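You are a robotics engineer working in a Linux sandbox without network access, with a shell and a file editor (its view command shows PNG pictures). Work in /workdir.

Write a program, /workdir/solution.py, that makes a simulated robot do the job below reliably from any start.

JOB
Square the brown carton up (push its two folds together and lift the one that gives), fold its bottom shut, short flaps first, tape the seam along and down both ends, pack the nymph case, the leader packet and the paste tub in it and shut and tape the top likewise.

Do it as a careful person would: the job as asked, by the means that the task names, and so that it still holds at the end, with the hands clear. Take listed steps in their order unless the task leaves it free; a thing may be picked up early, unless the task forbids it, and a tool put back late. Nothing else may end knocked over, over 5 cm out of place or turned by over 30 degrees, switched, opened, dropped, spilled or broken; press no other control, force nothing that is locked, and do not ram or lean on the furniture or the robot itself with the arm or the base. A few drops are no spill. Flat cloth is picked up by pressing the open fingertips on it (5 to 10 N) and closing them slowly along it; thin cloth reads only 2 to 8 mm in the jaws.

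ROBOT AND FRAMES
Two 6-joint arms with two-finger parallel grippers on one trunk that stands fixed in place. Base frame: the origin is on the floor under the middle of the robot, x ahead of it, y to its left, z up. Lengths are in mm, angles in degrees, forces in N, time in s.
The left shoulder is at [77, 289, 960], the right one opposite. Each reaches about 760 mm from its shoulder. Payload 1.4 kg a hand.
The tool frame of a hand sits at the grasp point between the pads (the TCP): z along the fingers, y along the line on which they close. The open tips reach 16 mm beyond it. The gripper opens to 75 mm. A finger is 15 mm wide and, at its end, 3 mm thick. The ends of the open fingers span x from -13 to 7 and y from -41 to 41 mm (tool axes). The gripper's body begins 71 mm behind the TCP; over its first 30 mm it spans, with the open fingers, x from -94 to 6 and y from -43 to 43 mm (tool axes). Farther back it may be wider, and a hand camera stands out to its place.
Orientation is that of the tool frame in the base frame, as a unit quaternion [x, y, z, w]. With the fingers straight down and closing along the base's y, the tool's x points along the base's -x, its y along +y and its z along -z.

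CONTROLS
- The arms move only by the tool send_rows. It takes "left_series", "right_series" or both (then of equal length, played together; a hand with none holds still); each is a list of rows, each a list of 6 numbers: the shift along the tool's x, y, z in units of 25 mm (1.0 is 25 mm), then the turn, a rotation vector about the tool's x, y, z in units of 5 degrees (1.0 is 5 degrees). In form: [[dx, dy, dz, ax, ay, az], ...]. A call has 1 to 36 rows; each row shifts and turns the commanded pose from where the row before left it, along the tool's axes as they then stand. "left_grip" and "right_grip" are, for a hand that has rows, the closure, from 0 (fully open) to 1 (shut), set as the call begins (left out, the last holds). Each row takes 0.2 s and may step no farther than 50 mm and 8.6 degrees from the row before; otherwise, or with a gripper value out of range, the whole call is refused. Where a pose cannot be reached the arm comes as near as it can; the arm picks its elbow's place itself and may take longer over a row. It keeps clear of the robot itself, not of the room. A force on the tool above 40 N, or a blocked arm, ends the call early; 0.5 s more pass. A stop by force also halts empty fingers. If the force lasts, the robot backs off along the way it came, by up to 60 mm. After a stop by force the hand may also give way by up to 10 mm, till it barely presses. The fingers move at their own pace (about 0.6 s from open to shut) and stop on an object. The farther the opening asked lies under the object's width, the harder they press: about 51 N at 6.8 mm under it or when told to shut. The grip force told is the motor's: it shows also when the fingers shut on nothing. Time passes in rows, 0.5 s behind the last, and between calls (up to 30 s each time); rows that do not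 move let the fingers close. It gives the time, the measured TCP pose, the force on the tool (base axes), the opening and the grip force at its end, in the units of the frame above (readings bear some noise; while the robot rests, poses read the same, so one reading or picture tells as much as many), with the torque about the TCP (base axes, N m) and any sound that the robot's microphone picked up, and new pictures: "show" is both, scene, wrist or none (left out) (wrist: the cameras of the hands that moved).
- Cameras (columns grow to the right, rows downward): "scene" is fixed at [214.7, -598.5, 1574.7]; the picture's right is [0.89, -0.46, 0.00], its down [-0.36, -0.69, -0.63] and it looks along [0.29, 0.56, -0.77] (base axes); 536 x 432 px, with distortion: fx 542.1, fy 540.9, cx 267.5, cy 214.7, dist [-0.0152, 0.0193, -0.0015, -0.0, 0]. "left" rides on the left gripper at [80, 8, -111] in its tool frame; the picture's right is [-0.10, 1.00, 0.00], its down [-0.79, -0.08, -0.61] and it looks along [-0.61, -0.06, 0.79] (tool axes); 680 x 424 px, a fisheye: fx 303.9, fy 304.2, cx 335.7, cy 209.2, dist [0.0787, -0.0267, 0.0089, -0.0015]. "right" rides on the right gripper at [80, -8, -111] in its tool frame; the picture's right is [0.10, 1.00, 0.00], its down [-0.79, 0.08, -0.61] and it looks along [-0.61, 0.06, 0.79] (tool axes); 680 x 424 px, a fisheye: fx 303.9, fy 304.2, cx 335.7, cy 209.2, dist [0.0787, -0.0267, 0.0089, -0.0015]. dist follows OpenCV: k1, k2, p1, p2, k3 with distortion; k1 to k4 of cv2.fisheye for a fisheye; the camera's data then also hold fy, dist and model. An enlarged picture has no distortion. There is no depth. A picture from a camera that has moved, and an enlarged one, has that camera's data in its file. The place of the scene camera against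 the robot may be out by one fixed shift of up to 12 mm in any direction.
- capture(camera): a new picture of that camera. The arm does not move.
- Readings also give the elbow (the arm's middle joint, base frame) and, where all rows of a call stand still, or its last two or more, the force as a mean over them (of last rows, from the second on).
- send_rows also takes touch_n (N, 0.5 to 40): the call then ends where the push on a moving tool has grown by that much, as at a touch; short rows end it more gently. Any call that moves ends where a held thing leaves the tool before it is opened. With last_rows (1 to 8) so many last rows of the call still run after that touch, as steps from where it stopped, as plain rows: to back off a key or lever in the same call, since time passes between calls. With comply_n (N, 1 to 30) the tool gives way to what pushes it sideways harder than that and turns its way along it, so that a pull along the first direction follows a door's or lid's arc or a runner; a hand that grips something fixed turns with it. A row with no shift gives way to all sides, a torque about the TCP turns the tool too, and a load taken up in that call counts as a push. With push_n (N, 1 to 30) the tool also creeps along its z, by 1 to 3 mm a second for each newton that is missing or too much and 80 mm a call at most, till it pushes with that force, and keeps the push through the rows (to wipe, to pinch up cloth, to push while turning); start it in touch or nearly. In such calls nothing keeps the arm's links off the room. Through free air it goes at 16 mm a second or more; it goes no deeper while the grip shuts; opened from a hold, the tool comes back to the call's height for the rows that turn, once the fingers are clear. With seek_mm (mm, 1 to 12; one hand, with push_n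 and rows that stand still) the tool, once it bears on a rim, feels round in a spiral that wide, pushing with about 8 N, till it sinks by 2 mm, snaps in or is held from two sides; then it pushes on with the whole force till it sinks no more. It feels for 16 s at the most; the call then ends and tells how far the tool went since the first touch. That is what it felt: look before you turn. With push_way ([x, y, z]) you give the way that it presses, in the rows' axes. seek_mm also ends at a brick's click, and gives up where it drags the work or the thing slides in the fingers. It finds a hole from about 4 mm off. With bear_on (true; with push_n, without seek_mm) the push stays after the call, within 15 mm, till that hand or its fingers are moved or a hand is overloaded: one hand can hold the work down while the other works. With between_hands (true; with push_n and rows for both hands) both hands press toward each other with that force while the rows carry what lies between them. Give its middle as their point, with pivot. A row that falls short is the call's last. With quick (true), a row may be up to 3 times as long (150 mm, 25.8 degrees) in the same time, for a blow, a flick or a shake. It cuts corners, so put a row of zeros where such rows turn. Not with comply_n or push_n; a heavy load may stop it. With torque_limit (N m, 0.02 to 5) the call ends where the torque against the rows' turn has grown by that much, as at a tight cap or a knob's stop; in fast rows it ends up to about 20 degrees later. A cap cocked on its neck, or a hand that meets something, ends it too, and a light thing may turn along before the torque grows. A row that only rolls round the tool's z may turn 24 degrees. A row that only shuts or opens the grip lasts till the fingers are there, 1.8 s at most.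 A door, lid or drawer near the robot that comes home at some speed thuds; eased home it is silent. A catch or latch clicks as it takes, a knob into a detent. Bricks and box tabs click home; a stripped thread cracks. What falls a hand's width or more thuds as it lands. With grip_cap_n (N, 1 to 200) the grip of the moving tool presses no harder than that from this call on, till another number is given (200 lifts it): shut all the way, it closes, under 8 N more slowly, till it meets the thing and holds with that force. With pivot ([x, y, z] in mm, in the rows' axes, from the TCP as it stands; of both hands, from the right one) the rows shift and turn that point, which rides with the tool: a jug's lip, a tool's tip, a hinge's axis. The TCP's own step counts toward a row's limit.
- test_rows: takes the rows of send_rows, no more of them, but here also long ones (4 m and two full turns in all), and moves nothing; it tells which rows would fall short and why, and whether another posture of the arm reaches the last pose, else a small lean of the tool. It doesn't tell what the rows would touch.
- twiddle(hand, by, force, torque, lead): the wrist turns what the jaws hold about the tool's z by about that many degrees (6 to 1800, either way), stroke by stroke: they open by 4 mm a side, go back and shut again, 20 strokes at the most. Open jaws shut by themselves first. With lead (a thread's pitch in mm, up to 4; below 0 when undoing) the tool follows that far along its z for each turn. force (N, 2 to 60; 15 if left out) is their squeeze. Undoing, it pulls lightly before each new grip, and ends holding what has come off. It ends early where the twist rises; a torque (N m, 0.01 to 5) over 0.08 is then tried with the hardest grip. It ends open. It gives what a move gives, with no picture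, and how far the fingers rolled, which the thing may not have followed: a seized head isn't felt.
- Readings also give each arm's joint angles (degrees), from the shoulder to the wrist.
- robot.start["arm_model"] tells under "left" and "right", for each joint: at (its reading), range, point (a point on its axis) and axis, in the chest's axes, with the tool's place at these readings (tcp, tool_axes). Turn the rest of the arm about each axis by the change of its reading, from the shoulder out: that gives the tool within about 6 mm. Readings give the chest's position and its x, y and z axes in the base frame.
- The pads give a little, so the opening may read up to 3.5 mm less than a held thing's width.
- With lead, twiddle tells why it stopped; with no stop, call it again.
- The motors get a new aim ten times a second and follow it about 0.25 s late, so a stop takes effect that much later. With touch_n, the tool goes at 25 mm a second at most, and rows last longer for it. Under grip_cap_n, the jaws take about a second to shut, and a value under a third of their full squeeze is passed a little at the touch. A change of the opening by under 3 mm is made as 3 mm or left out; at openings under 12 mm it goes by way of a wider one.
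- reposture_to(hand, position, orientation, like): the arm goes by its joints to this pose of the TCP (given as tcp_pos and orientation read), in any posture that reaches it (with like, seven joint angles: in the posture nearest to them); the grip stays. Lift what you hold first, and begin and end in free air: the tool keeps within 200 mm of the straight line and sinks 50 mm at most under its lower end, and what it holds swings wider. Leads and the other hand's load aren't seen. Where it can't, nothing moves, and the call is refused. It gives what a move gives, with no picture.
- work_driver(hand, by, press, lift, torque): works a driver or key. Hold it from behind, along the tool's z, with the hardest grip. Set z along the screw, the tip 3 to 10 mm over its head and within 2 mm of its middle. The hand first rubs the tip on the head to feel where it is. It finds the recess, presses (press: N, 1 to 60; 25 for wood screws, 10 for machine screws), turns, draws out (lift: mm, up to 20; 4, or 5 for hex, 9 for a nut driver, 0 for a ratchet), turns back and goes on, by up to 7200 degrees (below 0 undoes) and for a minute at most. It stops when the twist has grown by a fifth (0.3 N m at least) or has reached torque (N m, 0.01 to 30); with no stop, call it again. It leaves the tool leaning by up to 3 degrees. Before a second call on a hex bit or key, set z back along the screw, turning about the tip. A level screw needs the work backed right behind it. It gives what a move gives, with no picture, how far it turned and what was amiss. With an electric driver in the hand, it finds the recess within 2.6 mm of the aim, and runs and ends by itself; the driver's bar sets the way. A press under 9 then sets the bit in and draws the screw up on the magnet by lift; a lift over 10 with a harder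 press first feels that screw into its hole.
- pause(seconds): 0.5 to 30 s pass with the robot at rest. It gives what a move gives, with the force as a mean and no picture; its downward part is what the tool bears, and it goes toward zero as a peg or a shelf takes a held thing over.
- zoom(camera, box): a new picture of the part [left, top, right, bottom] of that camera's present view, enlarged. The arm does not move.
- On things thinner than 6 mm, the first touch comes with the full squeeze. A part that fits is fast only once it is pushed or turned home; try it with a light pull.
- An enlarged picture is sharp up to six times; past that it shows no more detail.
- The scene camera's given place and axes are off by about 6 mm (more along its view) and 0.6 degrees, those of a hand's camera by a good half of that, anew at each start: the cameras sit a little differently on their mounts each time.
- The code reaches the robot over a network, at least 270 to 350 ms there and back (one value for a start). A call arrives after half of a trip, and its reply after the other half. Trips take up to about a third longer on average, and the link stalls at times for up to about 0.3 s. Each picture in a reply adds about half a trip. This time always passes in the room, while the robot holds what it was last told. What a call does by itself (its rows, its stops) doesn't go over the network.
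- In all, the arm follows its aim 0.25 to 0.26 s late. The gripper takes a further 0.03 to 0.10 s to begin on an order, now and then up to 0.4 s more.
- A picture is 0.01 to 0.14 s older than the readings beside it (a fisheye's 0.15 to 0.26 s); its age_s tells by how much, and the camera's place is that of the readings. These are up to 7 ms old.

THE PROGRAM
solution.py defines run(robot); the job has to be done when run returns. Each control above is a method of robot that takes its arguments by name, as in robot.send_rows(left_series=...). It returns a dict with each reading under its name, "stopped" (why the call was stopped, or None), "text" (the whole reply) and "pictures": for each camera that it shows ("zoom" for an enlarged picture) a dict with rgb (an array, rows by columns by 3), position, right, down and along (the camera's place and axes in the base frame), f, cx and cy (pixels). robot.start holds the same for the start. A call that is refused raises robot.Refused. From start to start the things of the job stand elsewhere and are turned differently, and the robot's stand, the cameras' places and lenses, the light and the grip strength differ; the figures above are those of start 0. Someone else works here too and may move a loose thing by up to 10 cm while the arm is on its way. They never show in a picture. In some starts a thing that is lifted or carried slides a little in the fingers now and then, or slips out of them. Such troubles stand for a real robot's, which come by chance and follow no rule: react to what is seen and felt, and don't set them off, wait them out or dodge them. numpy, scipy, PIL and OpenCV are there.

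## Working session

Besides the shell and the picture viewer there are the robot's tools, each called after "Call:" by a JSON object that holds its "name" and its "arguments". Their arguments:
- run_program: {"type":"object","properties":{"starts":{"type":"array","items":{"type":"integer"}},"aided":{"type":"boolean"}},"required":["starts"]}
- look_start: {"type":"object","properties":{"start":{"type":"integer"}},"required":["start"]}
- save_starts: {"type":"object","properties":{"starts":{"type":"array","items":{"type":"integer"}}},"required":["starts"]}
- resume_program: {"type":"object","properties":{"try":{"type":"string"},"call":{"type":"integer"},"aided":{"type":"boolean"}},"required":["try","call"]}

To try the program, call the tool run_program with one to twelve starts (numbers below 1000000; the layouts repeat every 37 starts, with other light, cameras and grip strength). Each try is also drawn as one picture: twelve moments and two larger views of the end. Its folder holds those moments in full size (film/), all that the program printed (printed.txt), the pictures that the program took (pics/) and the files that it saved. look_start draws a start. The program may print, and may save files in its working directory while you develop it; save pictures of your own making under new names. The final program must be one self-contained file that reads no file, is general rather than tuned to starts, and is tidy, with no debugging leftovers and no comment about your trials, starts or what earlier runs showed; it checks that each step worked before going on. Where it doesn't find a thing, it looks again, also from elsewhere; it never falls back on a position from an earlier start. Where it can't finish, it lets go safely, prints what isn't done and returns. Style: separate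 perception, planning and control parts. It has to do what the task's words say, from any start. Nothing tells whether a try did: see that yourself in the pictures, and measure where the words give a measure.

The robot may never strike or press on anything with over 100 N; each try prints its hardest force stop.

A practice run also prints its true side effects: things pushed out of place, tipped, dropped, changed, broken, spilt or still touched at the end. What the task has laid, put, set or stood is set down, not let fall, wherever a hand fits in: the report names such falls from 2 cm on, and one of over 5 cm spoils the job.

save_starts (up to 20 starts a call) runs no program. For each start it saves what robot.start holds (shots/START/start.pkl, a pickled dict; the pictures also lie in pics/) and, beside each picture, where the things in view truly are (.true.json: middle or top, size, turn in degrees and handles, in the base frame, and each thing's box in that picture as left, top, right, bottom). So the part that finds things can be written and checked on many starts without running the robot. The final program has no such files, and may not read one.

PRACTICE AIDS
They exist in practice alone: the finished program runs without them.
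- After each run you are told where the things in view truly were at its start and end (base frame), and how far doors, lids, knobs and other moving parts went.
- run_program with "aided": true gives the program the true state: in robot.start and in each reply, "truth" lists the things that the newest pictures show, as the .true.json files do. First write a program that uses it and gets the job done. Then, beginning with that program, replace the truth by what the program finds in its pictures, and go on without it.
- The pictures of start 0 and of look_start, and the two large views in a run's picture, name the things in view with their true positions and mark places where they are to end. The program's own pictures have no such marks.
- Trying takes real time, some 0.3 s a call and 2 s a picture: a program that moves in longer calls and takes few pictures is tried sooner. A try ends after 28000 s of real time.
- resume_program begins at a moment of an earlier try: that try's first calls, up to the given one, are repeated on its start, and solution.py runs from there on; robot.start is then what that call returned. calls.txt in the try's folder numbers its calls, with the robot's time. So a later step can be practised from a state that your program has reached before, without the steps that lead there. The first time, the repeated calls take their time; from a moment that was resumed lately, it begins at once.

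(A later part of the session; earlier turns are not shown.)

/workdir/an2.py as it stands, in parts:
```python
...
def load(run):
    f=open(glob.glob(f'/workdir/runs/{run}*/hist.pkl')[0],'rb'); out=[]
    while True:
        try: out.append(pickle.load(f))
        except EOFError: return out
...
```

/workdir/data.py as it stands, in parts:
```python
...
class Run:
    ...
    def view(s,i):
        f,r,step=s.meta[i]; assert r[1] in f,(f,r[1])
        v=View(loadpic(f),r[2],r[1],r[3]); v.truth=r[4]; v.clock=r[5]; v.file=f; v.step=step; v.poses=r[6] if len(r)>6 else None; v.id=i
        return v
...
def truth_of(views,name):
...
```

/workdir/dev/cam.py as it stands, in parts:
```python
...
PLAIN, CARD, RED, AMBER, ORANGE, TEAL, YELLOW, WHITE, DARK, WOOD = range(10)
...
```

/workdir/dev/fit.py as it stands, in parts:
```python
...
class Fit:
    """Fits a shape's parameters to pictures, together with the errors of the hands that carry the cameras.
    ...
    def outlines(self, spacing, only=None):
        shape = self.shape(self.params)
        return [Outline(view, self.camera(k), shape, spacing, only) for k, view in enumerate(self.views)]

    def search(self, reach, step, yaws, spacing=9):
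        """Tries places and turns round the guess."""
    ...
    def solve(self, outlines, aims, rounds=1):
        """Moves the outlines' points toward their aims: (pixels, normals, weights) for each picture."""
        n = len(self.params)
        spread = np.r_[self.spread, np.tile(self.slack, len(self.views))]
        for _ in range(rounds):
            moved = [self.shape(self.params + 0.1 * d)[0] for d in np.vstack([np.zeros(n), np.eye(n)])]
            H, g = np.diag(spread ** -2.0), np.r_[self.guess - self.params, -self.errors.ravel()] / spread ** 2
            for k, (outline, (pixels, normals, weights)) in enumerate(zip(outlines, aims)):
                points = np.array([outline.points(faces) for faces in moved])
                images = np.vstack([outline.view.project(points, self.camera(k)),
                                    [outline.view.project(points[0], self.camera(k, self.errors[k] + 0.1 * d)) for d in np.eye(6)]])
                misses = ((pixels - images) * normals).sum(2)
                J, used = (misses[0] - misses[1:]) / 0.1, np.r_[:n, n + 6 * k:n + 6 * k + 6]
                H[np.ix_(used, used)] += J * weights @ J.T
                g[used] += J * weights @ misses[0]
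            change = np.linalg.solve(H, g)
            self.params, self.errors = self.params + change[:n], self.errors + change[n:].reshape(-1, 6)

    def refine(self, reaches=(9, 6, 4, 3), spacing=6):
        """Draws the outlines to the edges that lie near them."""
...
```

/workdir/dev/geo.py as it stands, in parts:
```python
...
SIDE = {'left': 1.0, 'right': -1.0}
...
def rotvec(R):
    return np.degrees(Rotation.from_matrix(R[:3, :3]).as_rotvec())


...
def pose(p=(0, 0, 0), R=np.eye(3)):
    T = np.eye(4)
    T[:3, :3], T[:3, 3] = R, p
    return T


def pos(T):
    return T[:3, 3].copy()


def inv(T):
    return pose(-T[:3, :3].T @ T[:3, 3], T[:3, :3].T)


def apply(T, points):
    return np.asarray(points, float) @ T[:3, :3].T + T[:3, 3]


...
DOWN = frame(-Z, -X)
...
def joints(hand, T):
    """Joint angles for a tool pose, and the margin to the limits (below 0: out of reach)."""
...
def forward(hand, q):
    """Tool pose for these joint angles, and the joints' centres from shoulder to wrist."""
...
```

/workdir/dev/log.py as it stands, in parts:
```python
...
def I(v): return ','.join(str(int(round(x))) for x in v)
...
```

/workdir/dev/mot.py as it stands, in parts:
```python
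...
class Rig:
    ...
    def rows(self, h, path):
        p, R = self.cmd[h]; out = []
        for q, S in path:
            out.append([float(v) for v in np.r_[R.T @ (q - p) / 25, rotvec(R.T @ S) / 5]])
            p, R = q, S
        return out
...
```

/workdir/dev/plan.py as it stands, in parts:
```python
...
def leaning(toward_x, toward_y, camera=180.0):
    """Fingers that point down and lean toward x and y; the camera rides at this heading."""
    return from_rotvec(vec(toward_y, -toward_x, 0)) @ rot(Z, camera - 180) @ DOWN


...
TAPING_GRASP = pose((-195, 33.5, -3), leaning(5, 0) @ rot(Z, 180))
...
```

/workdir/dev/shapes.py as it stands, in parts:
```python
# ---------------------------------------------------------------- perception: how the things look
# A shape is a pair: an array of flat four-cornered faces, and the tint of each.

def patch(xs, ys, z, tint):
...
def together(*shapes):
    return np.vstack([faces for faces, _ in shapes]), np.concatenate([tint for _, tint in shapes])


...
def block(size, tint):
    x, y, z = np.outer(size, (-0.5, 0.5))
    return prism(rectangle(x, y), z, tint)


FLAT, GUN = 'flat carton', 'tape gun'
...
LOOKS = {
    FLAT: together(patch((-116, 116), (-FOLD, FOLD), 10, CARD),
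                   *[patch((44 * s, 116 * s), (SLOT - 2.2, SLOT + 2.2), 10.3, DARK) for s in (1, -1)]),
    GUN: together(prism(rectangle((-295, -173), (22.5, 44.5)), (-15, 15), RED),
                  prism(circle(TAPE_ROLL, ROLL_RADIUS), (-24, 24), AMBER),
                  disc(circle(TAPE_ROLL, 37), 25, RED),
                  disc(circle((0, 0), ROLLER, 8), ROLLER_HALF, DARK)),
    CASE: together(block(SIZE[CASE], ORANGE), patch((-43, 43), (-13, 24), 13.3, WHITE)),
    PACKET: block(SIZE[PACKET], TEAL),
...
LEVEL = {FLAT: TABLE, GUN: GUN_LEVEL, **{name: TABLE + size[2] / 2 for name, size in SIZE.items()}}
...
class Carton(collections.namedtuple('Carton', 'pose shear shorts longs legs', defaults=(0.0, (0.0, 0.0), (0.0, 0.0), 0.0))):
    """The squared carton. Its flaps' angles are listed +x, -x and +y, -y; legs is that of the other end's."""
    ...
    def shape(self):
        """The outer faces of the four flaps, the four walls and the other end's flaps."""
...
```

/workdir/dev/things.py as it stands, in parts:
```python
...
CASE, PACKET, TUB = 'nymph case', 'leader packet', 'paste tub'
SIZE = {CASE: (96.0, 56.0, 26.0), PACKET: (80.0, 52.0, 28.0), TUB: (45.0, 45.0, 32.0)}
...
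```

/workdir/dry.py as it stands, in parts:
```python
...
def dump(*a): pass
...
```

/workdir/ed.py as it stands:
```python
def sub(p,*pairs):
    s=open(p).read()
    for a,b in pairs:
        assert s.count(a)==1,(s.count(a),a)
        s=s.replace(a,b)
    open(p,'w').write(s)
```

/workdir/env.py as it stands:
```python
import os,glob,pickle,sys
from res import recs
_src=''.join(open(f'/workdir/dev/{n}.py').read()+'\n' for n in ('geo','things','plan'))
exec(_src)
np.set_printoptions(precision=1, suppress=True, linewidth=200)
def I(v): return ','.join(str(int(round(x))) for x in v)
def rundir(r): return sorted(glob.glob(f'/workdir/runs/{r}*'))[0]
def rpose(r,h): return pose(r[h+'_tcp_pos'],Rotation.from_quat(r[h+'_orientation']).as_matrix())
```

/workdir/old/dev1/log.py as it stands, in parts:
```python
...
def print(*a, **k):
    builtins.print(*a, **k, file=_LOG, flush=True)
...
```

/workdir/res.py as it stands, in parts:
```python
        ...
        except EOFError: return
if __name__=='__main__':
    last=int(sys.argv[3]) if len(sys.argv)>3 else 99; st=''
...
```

View /workdir/view/a.png

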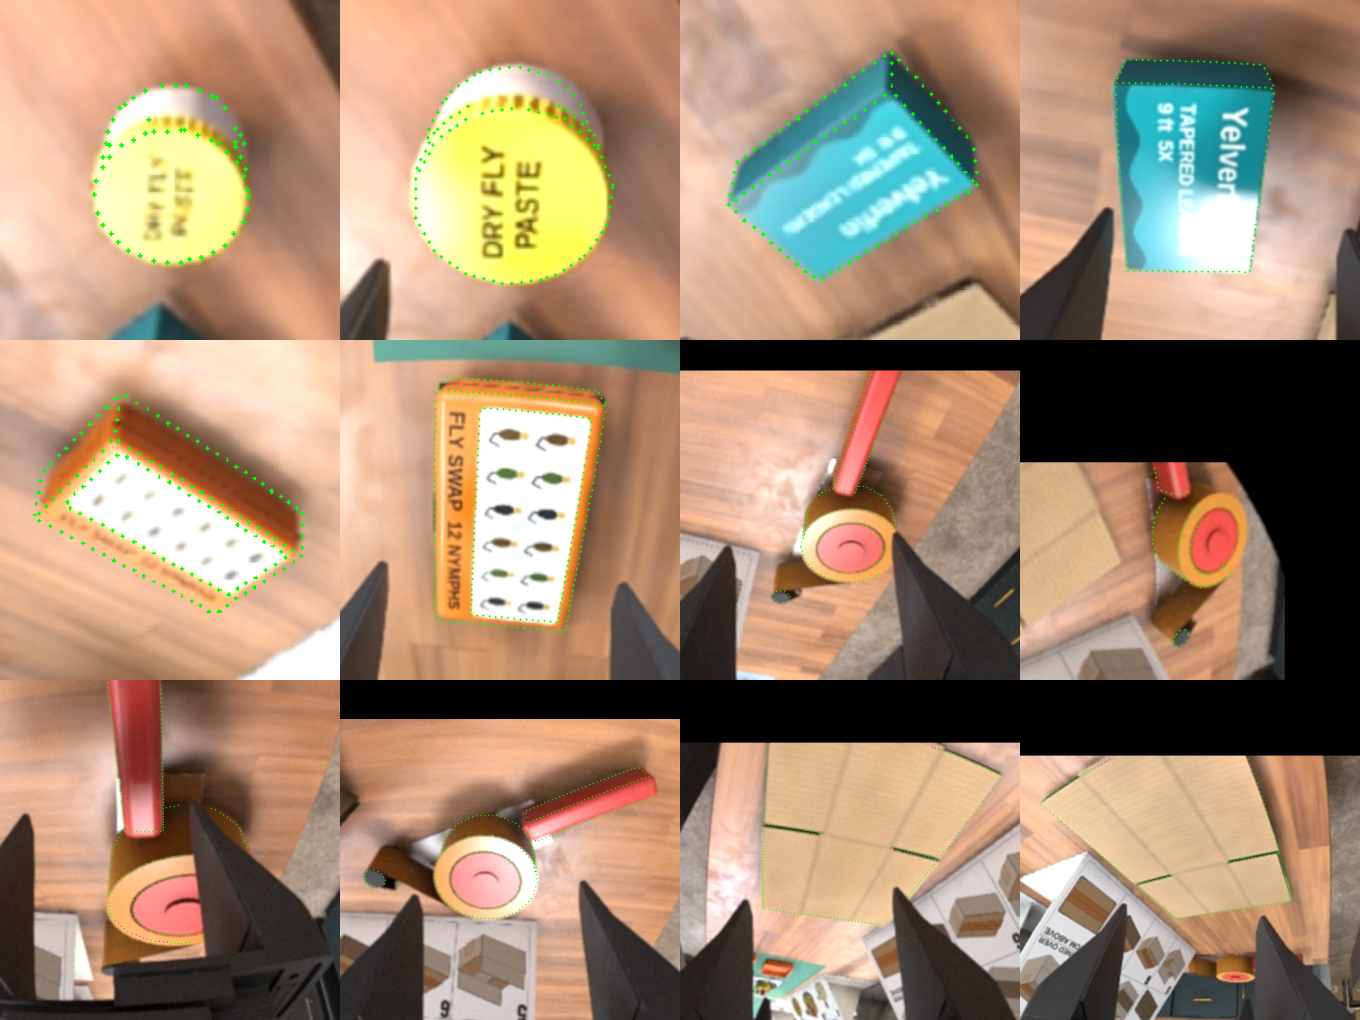

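```bash
cd /workdir; python3 - <<'E'
from ed import sub
sub('dev/shapes.py',("block(SIZE[CASE], ORANGE)","block((94, 54, 26), ORANGE)"))
sub('dev/fit.py',("            change = np.linalg.solve(H, g)\n","            change = np.linalg.solve(H, g)\n            self.H = H  #DEV\n"),("# A shape is a pair: an array of flat four-cornered faces, and the tint of each.\n",""))
E
cat > t2.py <<'E'
# camera errors with all things fixed at the truth
from data import *
import multiprocessing as mp
def work(n):
    R=Run(n); out=[]; carton={}; rollers=set()
    for fn,ids,args,res,step in R.calls:
        if fn=='fit_carton' and res is not None and not args[1] and len(ids)==2:
            for i in ids: carton[i]=Carton(*res)
        if fn=='find_roller': rollers|=set(ids)
    for i in range(len(R.meta)):
        if i in rollers: continue
        v=R.view(i); S=[]; names=[]
        if i in carton: S.append(carton[i].shape()); names.append('carton')
        elif v.step>=4 and v.step not in (6,8) and v.hand=='right': continue
        for name in LOOKS:
            T=truth_of([v],name)
            if T is None or abs(T[2,3]-LEVEL[name])>3: continue
            if name==FLAT and (v.step>1 or i in carton): continue
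            if name in SIZE and v.step>=6 and T[1,3]>-100: continue
            if np.linalg.norm(pos(T)-pos(v.camera))>600: continue
            S.append((apply(T,LOOKS[name][0]),LOOKS[name][1])); names.append(name)
        if not S: continue
        faces,tint=together(*S)
        f=Fit([v],lambda p:(faces+p*(1,1,0),tint),(0,0,0),(.3,.3,.1),4.0); f.slack[3:]=10
        if len(f.outlines(6)[0])<20: continue
        f.search(0,10,[0]).refine((12,9,6,4,3,3))
        out.append(dict(run=n,id=v.id,step=v.step,hand=v.hand,tcp=v.tcp,err=f.errors[0].copy(),share=f.share,score=f.score,H=f.H[3:,3:]-np.diag(f.slack**-2.),prior=f.slack**-2.,cam=v.camera,names=names))
    return out
if __name__=='__main__':
    runs=['075_start17','075_start34','077_start3','078_start17','078_start18','079_start0','079_start3','081_start0','057_start10','064_start10']
    with mp.Pool(2) as p: out=sum(p.map(work,runs,1),[])
    pickle.dump(out,open('err.pkl','wb')); print(len(out),sum(d['share']>.8 for d in out))
E
export OMP_NUM_THREADS=1; time python3 t2.py
cat > t3.py <<'E'
from env import *
D=[d for d in pickle.load(open('err.pkl','rb')) if d['share']>0.8]
def jac(h,T):
    q=joints(h,T)[0]; A=forward(h,q)[0]; J=np.zeros((6,6)); tau=np.zeros(6)
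    M=[(3,2.0),(2,1.0),(1,1.0)]
    pts=forward(h,q)[1]
    def energy(q):
        B,p=forward(h,q)
        return 9.81e-3*(0.9*apply(B,(-20,0,-110))[2]+0.4*p[3][2]+0.4*p[2][2]+1.0*(p[1][2]+p[2][2])/2+1.2*(p[0][2]+p[1][2])/2)
    for i in range(6):
        B=forward(h,q+0.01*np.eye(6)[i])[0]
        J[:,i]=np.r_[rotvec(B@inv(A)),pos(B)-pos(A)]/0.01
        tau[i]=-(energy(q+0.01*np.eye(6)[i])-energy(q))/math.radians(0.01)
    return q,J,tau
for d in D:
    d['q'],d['J'],d['tau']=jac(d['hand'],d['tcp']); d['key']=(d['run'].split('_')[1],d['hand'])
    H=d['H']+1e-6*np.eye(6); d['y']=np.linalg.solve(H,(H+np.diag(d['prior']))@d['err']); d['H']=H
keys=sorted({d['key'] for d in D})
def model(name,cols,sp,shared=None,ssp=None,noise=(0.3,1.0),show=False):
    n=len(sp); m=0 if shared is None else len(ssp); N=n*len(keys)+m
    A=np.diag(np.r_[np.tile(sp,len(keys)),ssp if m else []]**-2.); b=np.zeros(N); rows=[]
    for d in D:
        B=np.zeros((6,N)); k=keys.index(d['key']); B[:,n*k:n*k+n]=cols(d)
        if m: B[:,-m:]=shared(d)
        W=np.linalg.inv(np.linalg.inv(d['H'])+np.diag(np.repeat(noise,3)**2)); rows.append((B,W,d['y']))
    w=np.ones(len(rows))
    for it in range(6):
        x=np.linalg.solve(A+sum(a*B.T@W@B for a,(B,W,y) in zip(w,rows)),sum(a*B.T@W@y for a,(B,W,y) in zip(w,rows)))
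        chi=np.array([(y-B@x)@W@(y-B@x) for B,W,y in rows]); w=1/(1+chi/20)
    print(name,'chi2 quartiles',np.percentile(chi,[25,50,75,90]))
    if show:
        for k,key in enumerate(keys): print(key,x[n*k:n*k+n],sum(d['key']==key for d in D))
        if m: print('shared',np.round(x[-m:]*100))
    return x,chi
def mount(d):
    R=d['cam'][:3,:3]; r=pos(d['tcp'])-pos(d['cam']); B=np.zeros((6,6)); B[:3,:3]=R; B[3:,3:]=R
    B[3:,:3]=np.radians(np.cross(R.T,r).T); return B
if __name__=='__main__':
  model('none',lambda d:np.zeros((6,1)),[1])
  model('base const',lambda d:np.eye(6),[3,3,3,10,10,10])
  model('tool const',lambda d:np.kron(np.eye(2),d['tcp'][:3,:3]),[3,3,3,10,10,10])
  model('joints',lambda d:d['J'],[3]*6,show=True)
  model('joints+mount',lambda d:np.hstack([d['J'],mount(d)]),[3]*6+[.35]*3+[2]*3)
  model('joints+mount+sag',lambda d:np.hstack([d['J'],mount(d)]),[3]*6+[.35]*3+[2]*3,lambda d:(d['J']*d['tau'])[:,1:],[1,1,5,5,5],show=True)
  model('joints+mount+sag+play',lambda d:np.hstack([d['J'],mount(d)]),[3]*6+[.35]*3+[2]*3,lambda d:np.hstack([(d['J']*d['tau'])[:,1:],(d['J']*np.tanh(d['tau']*20))[:,1:]]),[1,1,5,5,5]+[1]*5,show=True)
E
python3 t3.py
```

```text
549 511
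none chi2 quartiles [ 85.5 131.5 188.5 315.1]
base const chi2 quartiles [  8.1  17.4  60.9 157.7]
tool const chi2 quartiles [  7.7  16.9  40.6 126.3]
joints chi2 quartiles [ 7.6 16.  30.6 67.9]
('start0', 'left') [ 0.8  1.2 -1.3  2.5  1.8 -0.8] 45
('start0', 'right') [-1.3  0.4 -0.8  3.1 -1.9 -0.1] 40
('start10', 'left') [-1.3 -1.4  1.3 -2.4 -2.2  0.3] 27
('start10', 'right') [-1.2  0.3  0.3  0.7 -2.   1.4] 34
('start17', 'left') [-0.6  1.4 -1.6  1.2 -0.1  1.4] 54
('start17', 'right') [-1.   0.9 -0.6  1.5 -1.2 -1.9] 41
('start18', 'left') [ 0.1  1.3 -2.1  3.1  0.3 -2.1] 47
('start18', 'right') [-0.2 -2.7  2.4 -1.2 -1.4 -2.1] 36
('start3', 'left') [ 0.4  3.  -1.8  2.8 -0.  -0.4] 74
('start3', 'right') [ 2.1 -4.1  3.6 -4.2  0.4  3.1] 85
('start34', 'left') [-0.2  2.3 -2.3  2.9  0.9 -2. ] 7
('start34', 'right') [ 0.7  1.8 -2.9  3.6  2.1 -3.3] 21
joints+mount chi2 quartiles [ 5.7 11.8 21.2 54.2]
joints+mount+sag chi2 quartiles [ 5.8 11.7 21.  52.8]
('start0', 'left') [ 0.8  1.7 -0.9  1.6  1.8 -0.8  0.2 -0.3 -0.2 -1.7 -0.7 -3.8] 45
('start0', 'right') [-1.3  1.6 -1.7  2.3 -1.5  0.3  0.5  0.8  0.3  4.4 -3.2 -6.1] 40
('start10', 'left') [-0.9 -1.3  1.1 -1.6 -2.4  0.6  0.1  0.4  0.3  0.1 -4.4 -0.4] 27
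('start10', 'right') [-1.3  0.1  0.1  1.6 -2.3  1.5 -0.  -0.4 -0.4  1.2 -4.6  2.5] 34
('start17', 'left') [-0.5  1.4 -0.9  1.  -0.4  1.4  0.1  0.4  0.2  0.6  1.  -0.8] 54
('start17', 'right') [-0.7  0.9 -0.4  2.1 -1.4 -1.8 -0.2 -0.5 -0.3 -1.  -3.1  0.6] 41
('start18', 'left') [ 0.1  1.8 -1.5  2.4 -0.1 -2.2 -0.3  0.  -0.   0.3 -2.6 -5.6] 47
('start18', 'right') [ 0.3 -2.1  2.2 -2.  -1.6 -1.7  0.8 -0.   0.1 -1.3 -3.2 -4.9] 36
('start3', 'left') [ 0.7  3.2 -0.9  1.6 -0.  -0.2  0.  -0.5 -0.6  2.1 -2.  -4.9] 74
('start3', 'right') [ 1.4 -1.6  2.4 -4.2 -0.4  2.7 -0.6 -0.4 -0.6  5.1 -3.  -8.7] 85
('start34', 'left') [-0.1  1.7 -0.9  2.9  0.8 -2.  -0.   0.6  0.3  2.4  0.7  1.5] 7
('start34', 'right') [ 0.8  0.6 -0.6  3.1  2.3 -3.6 -0.3 -0.2  0.2 -4.7  0.4  3.2] 21
shared [  1. -13.  81. 109.  58.]
joints+mount+sag+play chi2 quartiles [ 6.1 11.7 20.3 53.7]
('start0', 'left') [ 0.7  1.4 -1.   1.9  1.8 -0.8  0.1 -0.3 -0.1 -2.1 -0.7 -3.3] 45
('start0', 'right') [-1.2  1.2 -1.7  2.4 -1.5  0.3  0.4  0.8  0.3  4.2 -3.3 -5.6] 40
('start10', 'left') [-0.9 -1.7  1.1 -1.6 -2.5  0.7  0.1  0.3  0.2  0.1 -4.7 -0.3] 27
('start10', 'right') [-1.3 -0.3  0.2  1.7 -2.4  1.5 -0.  -0.4 -0.4  1.  -4.5  2.8] 34
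('start17', 'left') [-0.6  1.  -0.8  1.1 -0.4  1.4  0.   0.3  0.2  0.5  1.2 -0.3] 54
('start17', 'right') [-0.7  0.5 -0.4  2.2 -1.4 -1.7 -0.2 -0.5 -0.3 -0.9 -3.1  0.8] 41
('start18', 'left') [-0.   1.5 -1.6  2.7 -0.1 -2.3 -0.5  0.   0.  -0.1 -2.8 -4.9] 47
('start18', 'right') [ 0.3 -2.4  2.3 -1.9 -1.4 -1.7  0.6  0.1  0.1 -1.  -2.8 -5. ] 36
('start3', 'left') [ 0.6  2.9 -1.   2.  -0.1 -0.4 -0.1 -0.5 -0.6  1.9 -2.3 -3.9] 74
('start3', 'right') [ 1.6 -2.1  2.5 -4.2 -0.2  2.8 -0.7 -0.4 -0.5  4.4 -3.1 -8.4] 85
('start34', 'left') [-0.1  1.4 -0.9  3.   0.8 -2.  -0.   0.5  0.3  2.1  0.5  1.5] 7
('start34', 'right') [ 0.8  0.1 -0.5  3.1  2.3 -3.5 -0.3 -0.1  0.2 -4.9  0.2  3.5] 21
shared [   1.  -10.   97. -279.  365.   39.  -21.   -8.   58.  -33.]
real	1m11.090s
user	2m14.974s
sys	0m1.877s
```

```bash
cd /workdir; cat > t5.py <<'E'
from t3 import *
x,chi=model('joints+mount',lambda d:np.hstack([d['J'],mount(d)]),[3]*6+[.35]*3+[3,3,5])
x=x.reshape(-1,12)
for k,key in enumerate(keys):
    h=key[1]; s=SIDE[h]
    Ts=[pose((400,s*100,800),leaning(0,-25*s)),pose((400,s*300,760),DOWN),pose((300,s*300,1000),DOWN),pose((550,s*200,800),leaning(35,0))]
    print(key,x[k,:6],x[k,6:],*[I((jac(h,T)[1]@x[k,:6])[3:]) for T in Ts])
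import collections
G=collections.defaultdict(list)
for d,c in zip(D,chi): G[(d['hand'],d['step'],tuple(d['names'])[:2])].append(c)
for k in sorted(G):
    if len(G[k])>5: print(k,len(G[k]),np.percentile(G[k],[50,90]))
for noise in ((.3,1),(.5,1.5),(.7,2),(.5,3),(1,1)): model(str(noise),lambda d:np.hstack([d['J'],mount(d)]),[3]*6+[.35]*3+[3,3,5],noise=noise)
E
python3 t5.py
```

```text
joints+mount chi2 quartiles [ 5.6 11.5 20.9 55. ]
('start0', 'left') [ 0.8  2.  -1.8  1.9  1.9 -0.8] [ 0.1 -0.3 -0.2 -2.5 -0.3 -4.7] -2,1,-9 -2,2,-5 1,3,0 -2,0,-10
('start0', 'right') [-1.3  2.3 -3.1  2.6 -1.3  0.2] [ 0.3  0.8  0.4  6.3 -3.7 -8.2] 6,-3,-2 2,-4,-3 3,-1,4 4,-6,-8
('start10', 'left') [-1.  -1.2  0.3 -1.3 -2.6  0.5] [ 0.2  0.5  0.3  0.  -4.5 -0.5] 7,-3,10 8,-2,5 4,-4,3 7,-1,10
('start10', 'right') [-1.3  0.1 -0.8  2.1 -2.5  1.4] [ 0.1 -0.5 -0.4  1.3 -5.9  3. ] -1,-2,6 -3,1,3 -5,3,4 -2,-4,-1
('start17', 'left') [-0.5  1.6 -1.5  1.1 -0.2  1.5] [-0.   0.3  0.1  0.5  1.6 -1.2] 3,1,-4 1,1,-4 3,0,0 2,2,-7
('start17', 'right') [-0.6  1.1 -1.1  2.3 -1.4 -1.7] [-0.2 -0.6 -0.4 -1.3 -3.  -0.1] -4,-3,-1 -5,-1,-1 -4,0,2 -4,-3,-7
('start18', 'left') [ 0.1  2.1 -2.1  2.4  0.1 -2.2] [-0.5 -0.1 -0.1  0.1 -2.1 -6.5] -2,2,-6 -2,1,-4 0,2,2 -2,1,-10
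('start18', 'right') [ 0.4 -1.6  1.5 -2.  -1.4 -1.6] [ 0.6  0.1  0.1 -1.1 -2.4 -7.3] 0,5,6 4,5,3 2,4,-1 1,6,8
('start3', 'left') [ 0.8  3.3 -1.6  1.8  0.2 -0.1] [-0.1 -0.6 -0.6  2.3 -2.1 -5. ] -9,-2,-15 -8,-4,-13 1,-3,-5 -7,-5,-22
('start3', 'right') [ 1.3 -0.9  1.2 -4.1 -0.3  2.5] [ -0.8  -0.4  -0.5   6.9  -3.4 -11. ] 5,14,2 12,10,-1 12,8,-4 8,16,8
('start34', 'left') [-0.1  1.2 -0.8  2.7  0.9 -1.9] [-0.   0.5  0.3  4.2  1.4  2.4] -7,7,-6 -10,4,-3 -7,4,0 -8,7,-10
('start34', 'right') [ 0.9  0.7 -1.   3.   2.3 -3.3] [-0.3 -0.1  0.1 -5.9  1.1  2.4] -8,-5,-5 -8,-4,1 -8,-6,3 -7,-3,-5
('left', 1, ('flat carton',)) 14 [ 3.3 20.1]
('left', 1, ('flat carton', 'paste tub')) 6 [ 3.7 11.9]
('left', 1, ('flat carton', 'tape gun')) 15 [  5.  115.8]
('left', 3, ('tape gun',)) 24 [23.3 92. ]
('left', 4, ('carton',)) 42 [13.8 28.8]
('left', 4, ('carton', 'tape gun')) 23 [ 7.9 19. ]
('left', 4, ('tape gun',)) 16 [ 6.3 21.2]
('left', 6, ('carton',)) 11 [16.1 21.7]
('left', 6, ('carton', 'tape gun')) 7 [11.4 18.1]
('left', 7, ('carton',)) 6 [ 8.  14.2]
('left', 7, ('carton', 'tape gun')) 21 [10.  20.8]
('left', 7, ('tape gun',)) 14 [13.5 30.8]
('left', 8, ('tape gun',)) 6 [ 54.6 100.8]
('right', 0, ('flat carton', 'nymph case')) 51 [ 21.8 114.5]
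('right', 0, ('nymph case', 'leader packet')) 31 [  6.  102.8]
('right', 1, ('carton', 'nymph case')) 8 [5.6 6.7]
('right', 1, ('flat carton', 'nymph case')) 40 [ 9.4 16.6]
('right', 4, ('carton', 'nymph case')) 38 [11.6 30.6]
('right', 5, ('carton', 'tape gun')) 8 [ 9.6 17.7]
('right', 6, ('carton', 'tape gun')) 12 [ 7.4 15.5]
('right', 6, ('leader packet', 'paste tub')) 7 [59.4 88. ]
('right', 6, ('nymph case', 'leader packet')) 7 [10.6 59.7]
('right', 6, ('paste tub',)) 8 [166.1 454.7]
('right', 7, ('carton', 'tape gun')) 15 [ 9.1 22.4]
(0.3, 1) chi2 quartiles [ 5.6 11.5 20.9 55. ]
(0.5, 1.5) chi2 quartiles [ 3.8  7.5 13.1 27.3]
(0.7, 2) chi2 quartiles [ 2.8  5.3  8.9 17.9]
(0.5, 3) chi2 quartiles [ 2.2  4.2  6.9 12.3]
(1, 1) chi2 quartiles [ 4.2  8.1 15.4 27.5]
```

```bash
cd /workdir; cat > t6.py <<'E'
from t3 import *
import data
x,chi=model('joints+mount',lambda d:np.hstack([d['J'],mount(d)]),[3]*6+[.35]*3+[3,3,5],noise=(.5,2.5))
x=x.reshape(-1,12); pickle.dump(dict(zip(keys,x)),open('cal.pkl','wb'))
def true(h,T,dq):
    q=joints(h,T)[0]; return forward(h,q+dq)[0]@inv(forward(h,q)[0])@T
for n in ('079_start3','081_start0','078_start18','078_start17'):
    R=data.Run(n); dq=x[keys.index((n.split('_')[1],'left')),:6]; print(n,dq); k=0
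    for fn,ids,args,res,step in R.calls:
        if fn!='find_roller' or res is None: continue
        k+=1
        if k>20: break
        m=R.meta[ids[0]][1]; C=args[0][0]; L=m[6]['left']
        a=apply(inv(C),pos(L@inv(TAPING_GRASP))); b=apply(inv(C),pos(true('left',L,dq)@inv(TAPING_GRASP)))
        if k%10 in (1,2,4,5,7,8,0): print('  ',k,I(res),'| raw',I(res-a),'| cal',I(res-b))
E
python3 t6.py
```

```text
joints+mount chi2 quartiles [ 2.6  5.   8.  15.8]
079_start3 [ 0.7  3.6 -1.9  2.3 -0.4 -0.4]
   1 -112,14,53 | raw 23,10,-12 | cal 26,4,2
   2 -98,6,59 | raw 23,7,-7 | cal 25,2,7
   4 -31,-1,59 | raw 21,7,-5 | cal 25,4,10
   5 -19,-5,59 | raw 20,7,-6 | cal 24,3,10
   7 31,-17,60 | raw 8,1,-3 | cal 14,0,12
   8 49,-10,60 | raw 6,-2,4 | cal 12,-3,17
   10 76,6,59 | raw 7,-11,13 | cal 13,-10,24
   11 -109,14,59 | raw 22,7,-11 | cal 24,-1,2
   12 -80,1,59 | raw 28,3,-7 | cal 29,-3,7
   14 -37,2,59 | raw 24,6,-6 | cal 26,0,8
   15 -23,-7,58 | raw 19,4,-8 | cal 23,-2,6
   17 25,-18,60 | raw 8,-2,-4 | cal 15,-5,12
   18 35,-15,60 | raw 5,-7,4 | cal 13,-9,17
   20 81,-2,58 | raw 8,-13,10 | cal 16,-14,23
081_start0 [ 0.6  2.4 -2.5  2.6  1.6 -1. ]
   1 -119,14,56 | raw 7,13,-9 | cal 2,13,-1
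   2 -92,13,58 | raw 9,15,-7 | cal 5,15,0
   4 -36,2,59 | raw 7,16,-6 | cal 3,16,2
   5 -18,-1,59 | raw 4,16,-7 | cal 0,16,2
   7 33,-8,59 | raw 2,6,-2 | cal -2,10,8
   8 52,-6,59 | raw 1,2,0 | cal -2,7,12
   10 79,-2,60 | raw 3,-4,5 | cal 1,3,17
   11 -123,21,57 | raw 7,14,-9 | cal 3,15,0
   12 -88,7,59 | raw 12,18,-6 | cal 7,18,2
   14 -38,0,59 | raw 7,18,-6 | cal 3,18,3
   15 -17,-4,59 | raw 7,16,-6 | cal 3,16,4
   17 35,-7,59 | raw 2,9,-2 | cal -2,12,10
   18 44,-8,58 | raw 3,3,1 | cal 0,8,13
   20 77,0,59 | raw 5,-2,5 | cal 3,5,17
078_start18 [ 0.   2.4 -2.5  2.7 -0.1 -2.3]
   1 -110,8,59 | raw 20,10,-8 | cal 10,8,-3
   2 -92,7,59 | raw 18,6,-3 | cal 9,5,1
   4 -31,0,59 | raw 16,8,-1 | cal 7,6,2
   5 -19,-3,59 | raw 15,7,-2 | cal 6,5,2
   7 38,-14,60 | raw 9,5,-4 | cal 0,5,4
   8 53,-12,60 | raw 8,2,-2 | cal -1,3,7
   10 75,6,59 | raw 3,-1,5 | cal -5,0,17
   11 -113,13,54 | raw 16,7,-14 | cal 7,5,-9
   12 -85,7,59 | raw 21,5,-8 | cal 11,4,-5
   14 -37,1,59 | raw 18,7,-8 | cal 9,6,-5
   15 -22,-6,59 | raw 17,5,-8 | cal 8,4,-4
   17 24,-17,59 | raw 9,2,-10 | cal 0,2,-2
   18 42,-14,60 | raw 6,-1,-8 | cal -3,0,2
   20 76,1,59 | raw 0,-5,-2 | cal -7,-5,10
078_start17 [-0.6  1.3 -1.6  1.3 -0.3  1.4]
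   1 -135,2,62 | raw -7,0,-5 | cal -4,1,-5
   2 -92,6,59 | raw -5,0,-3 | cal -2,1,-1
   4 -35,1,59 | raw -6,1,-2 | cal -4,3,-1
   5 -17,-3,59 | raw -5,2,-2 | cal -3,3,0
   7 29,-13,60 | raw -10,2,3 | cal -9,3,3
   8 46,-12,60 | raw -10,2,7 | cal -10,1,6
   10 70,8,59 | raw -17,-1,23 | cal -19,-2,21
   11 -131,5,63 | raw -2,3,-3 | cal 0,4,-4
   12 -99,6,59 | raw -7,2,-4 | cal -4,3,-2
   14 -38,1,60 | raw -5,3,-2 | cal -3,4,-1
   15 -25,0,59 | raw -8,3,-3 | cal -6,4,-2
   17 28,-14,60 | raw -10,1,2 | cal -9,1,2
   18 46,-12,60 | raw -11,1,6 | cal -11,1,5
   20 73,5,59 | raw -17,0,21 | cal -19,-1,19
```

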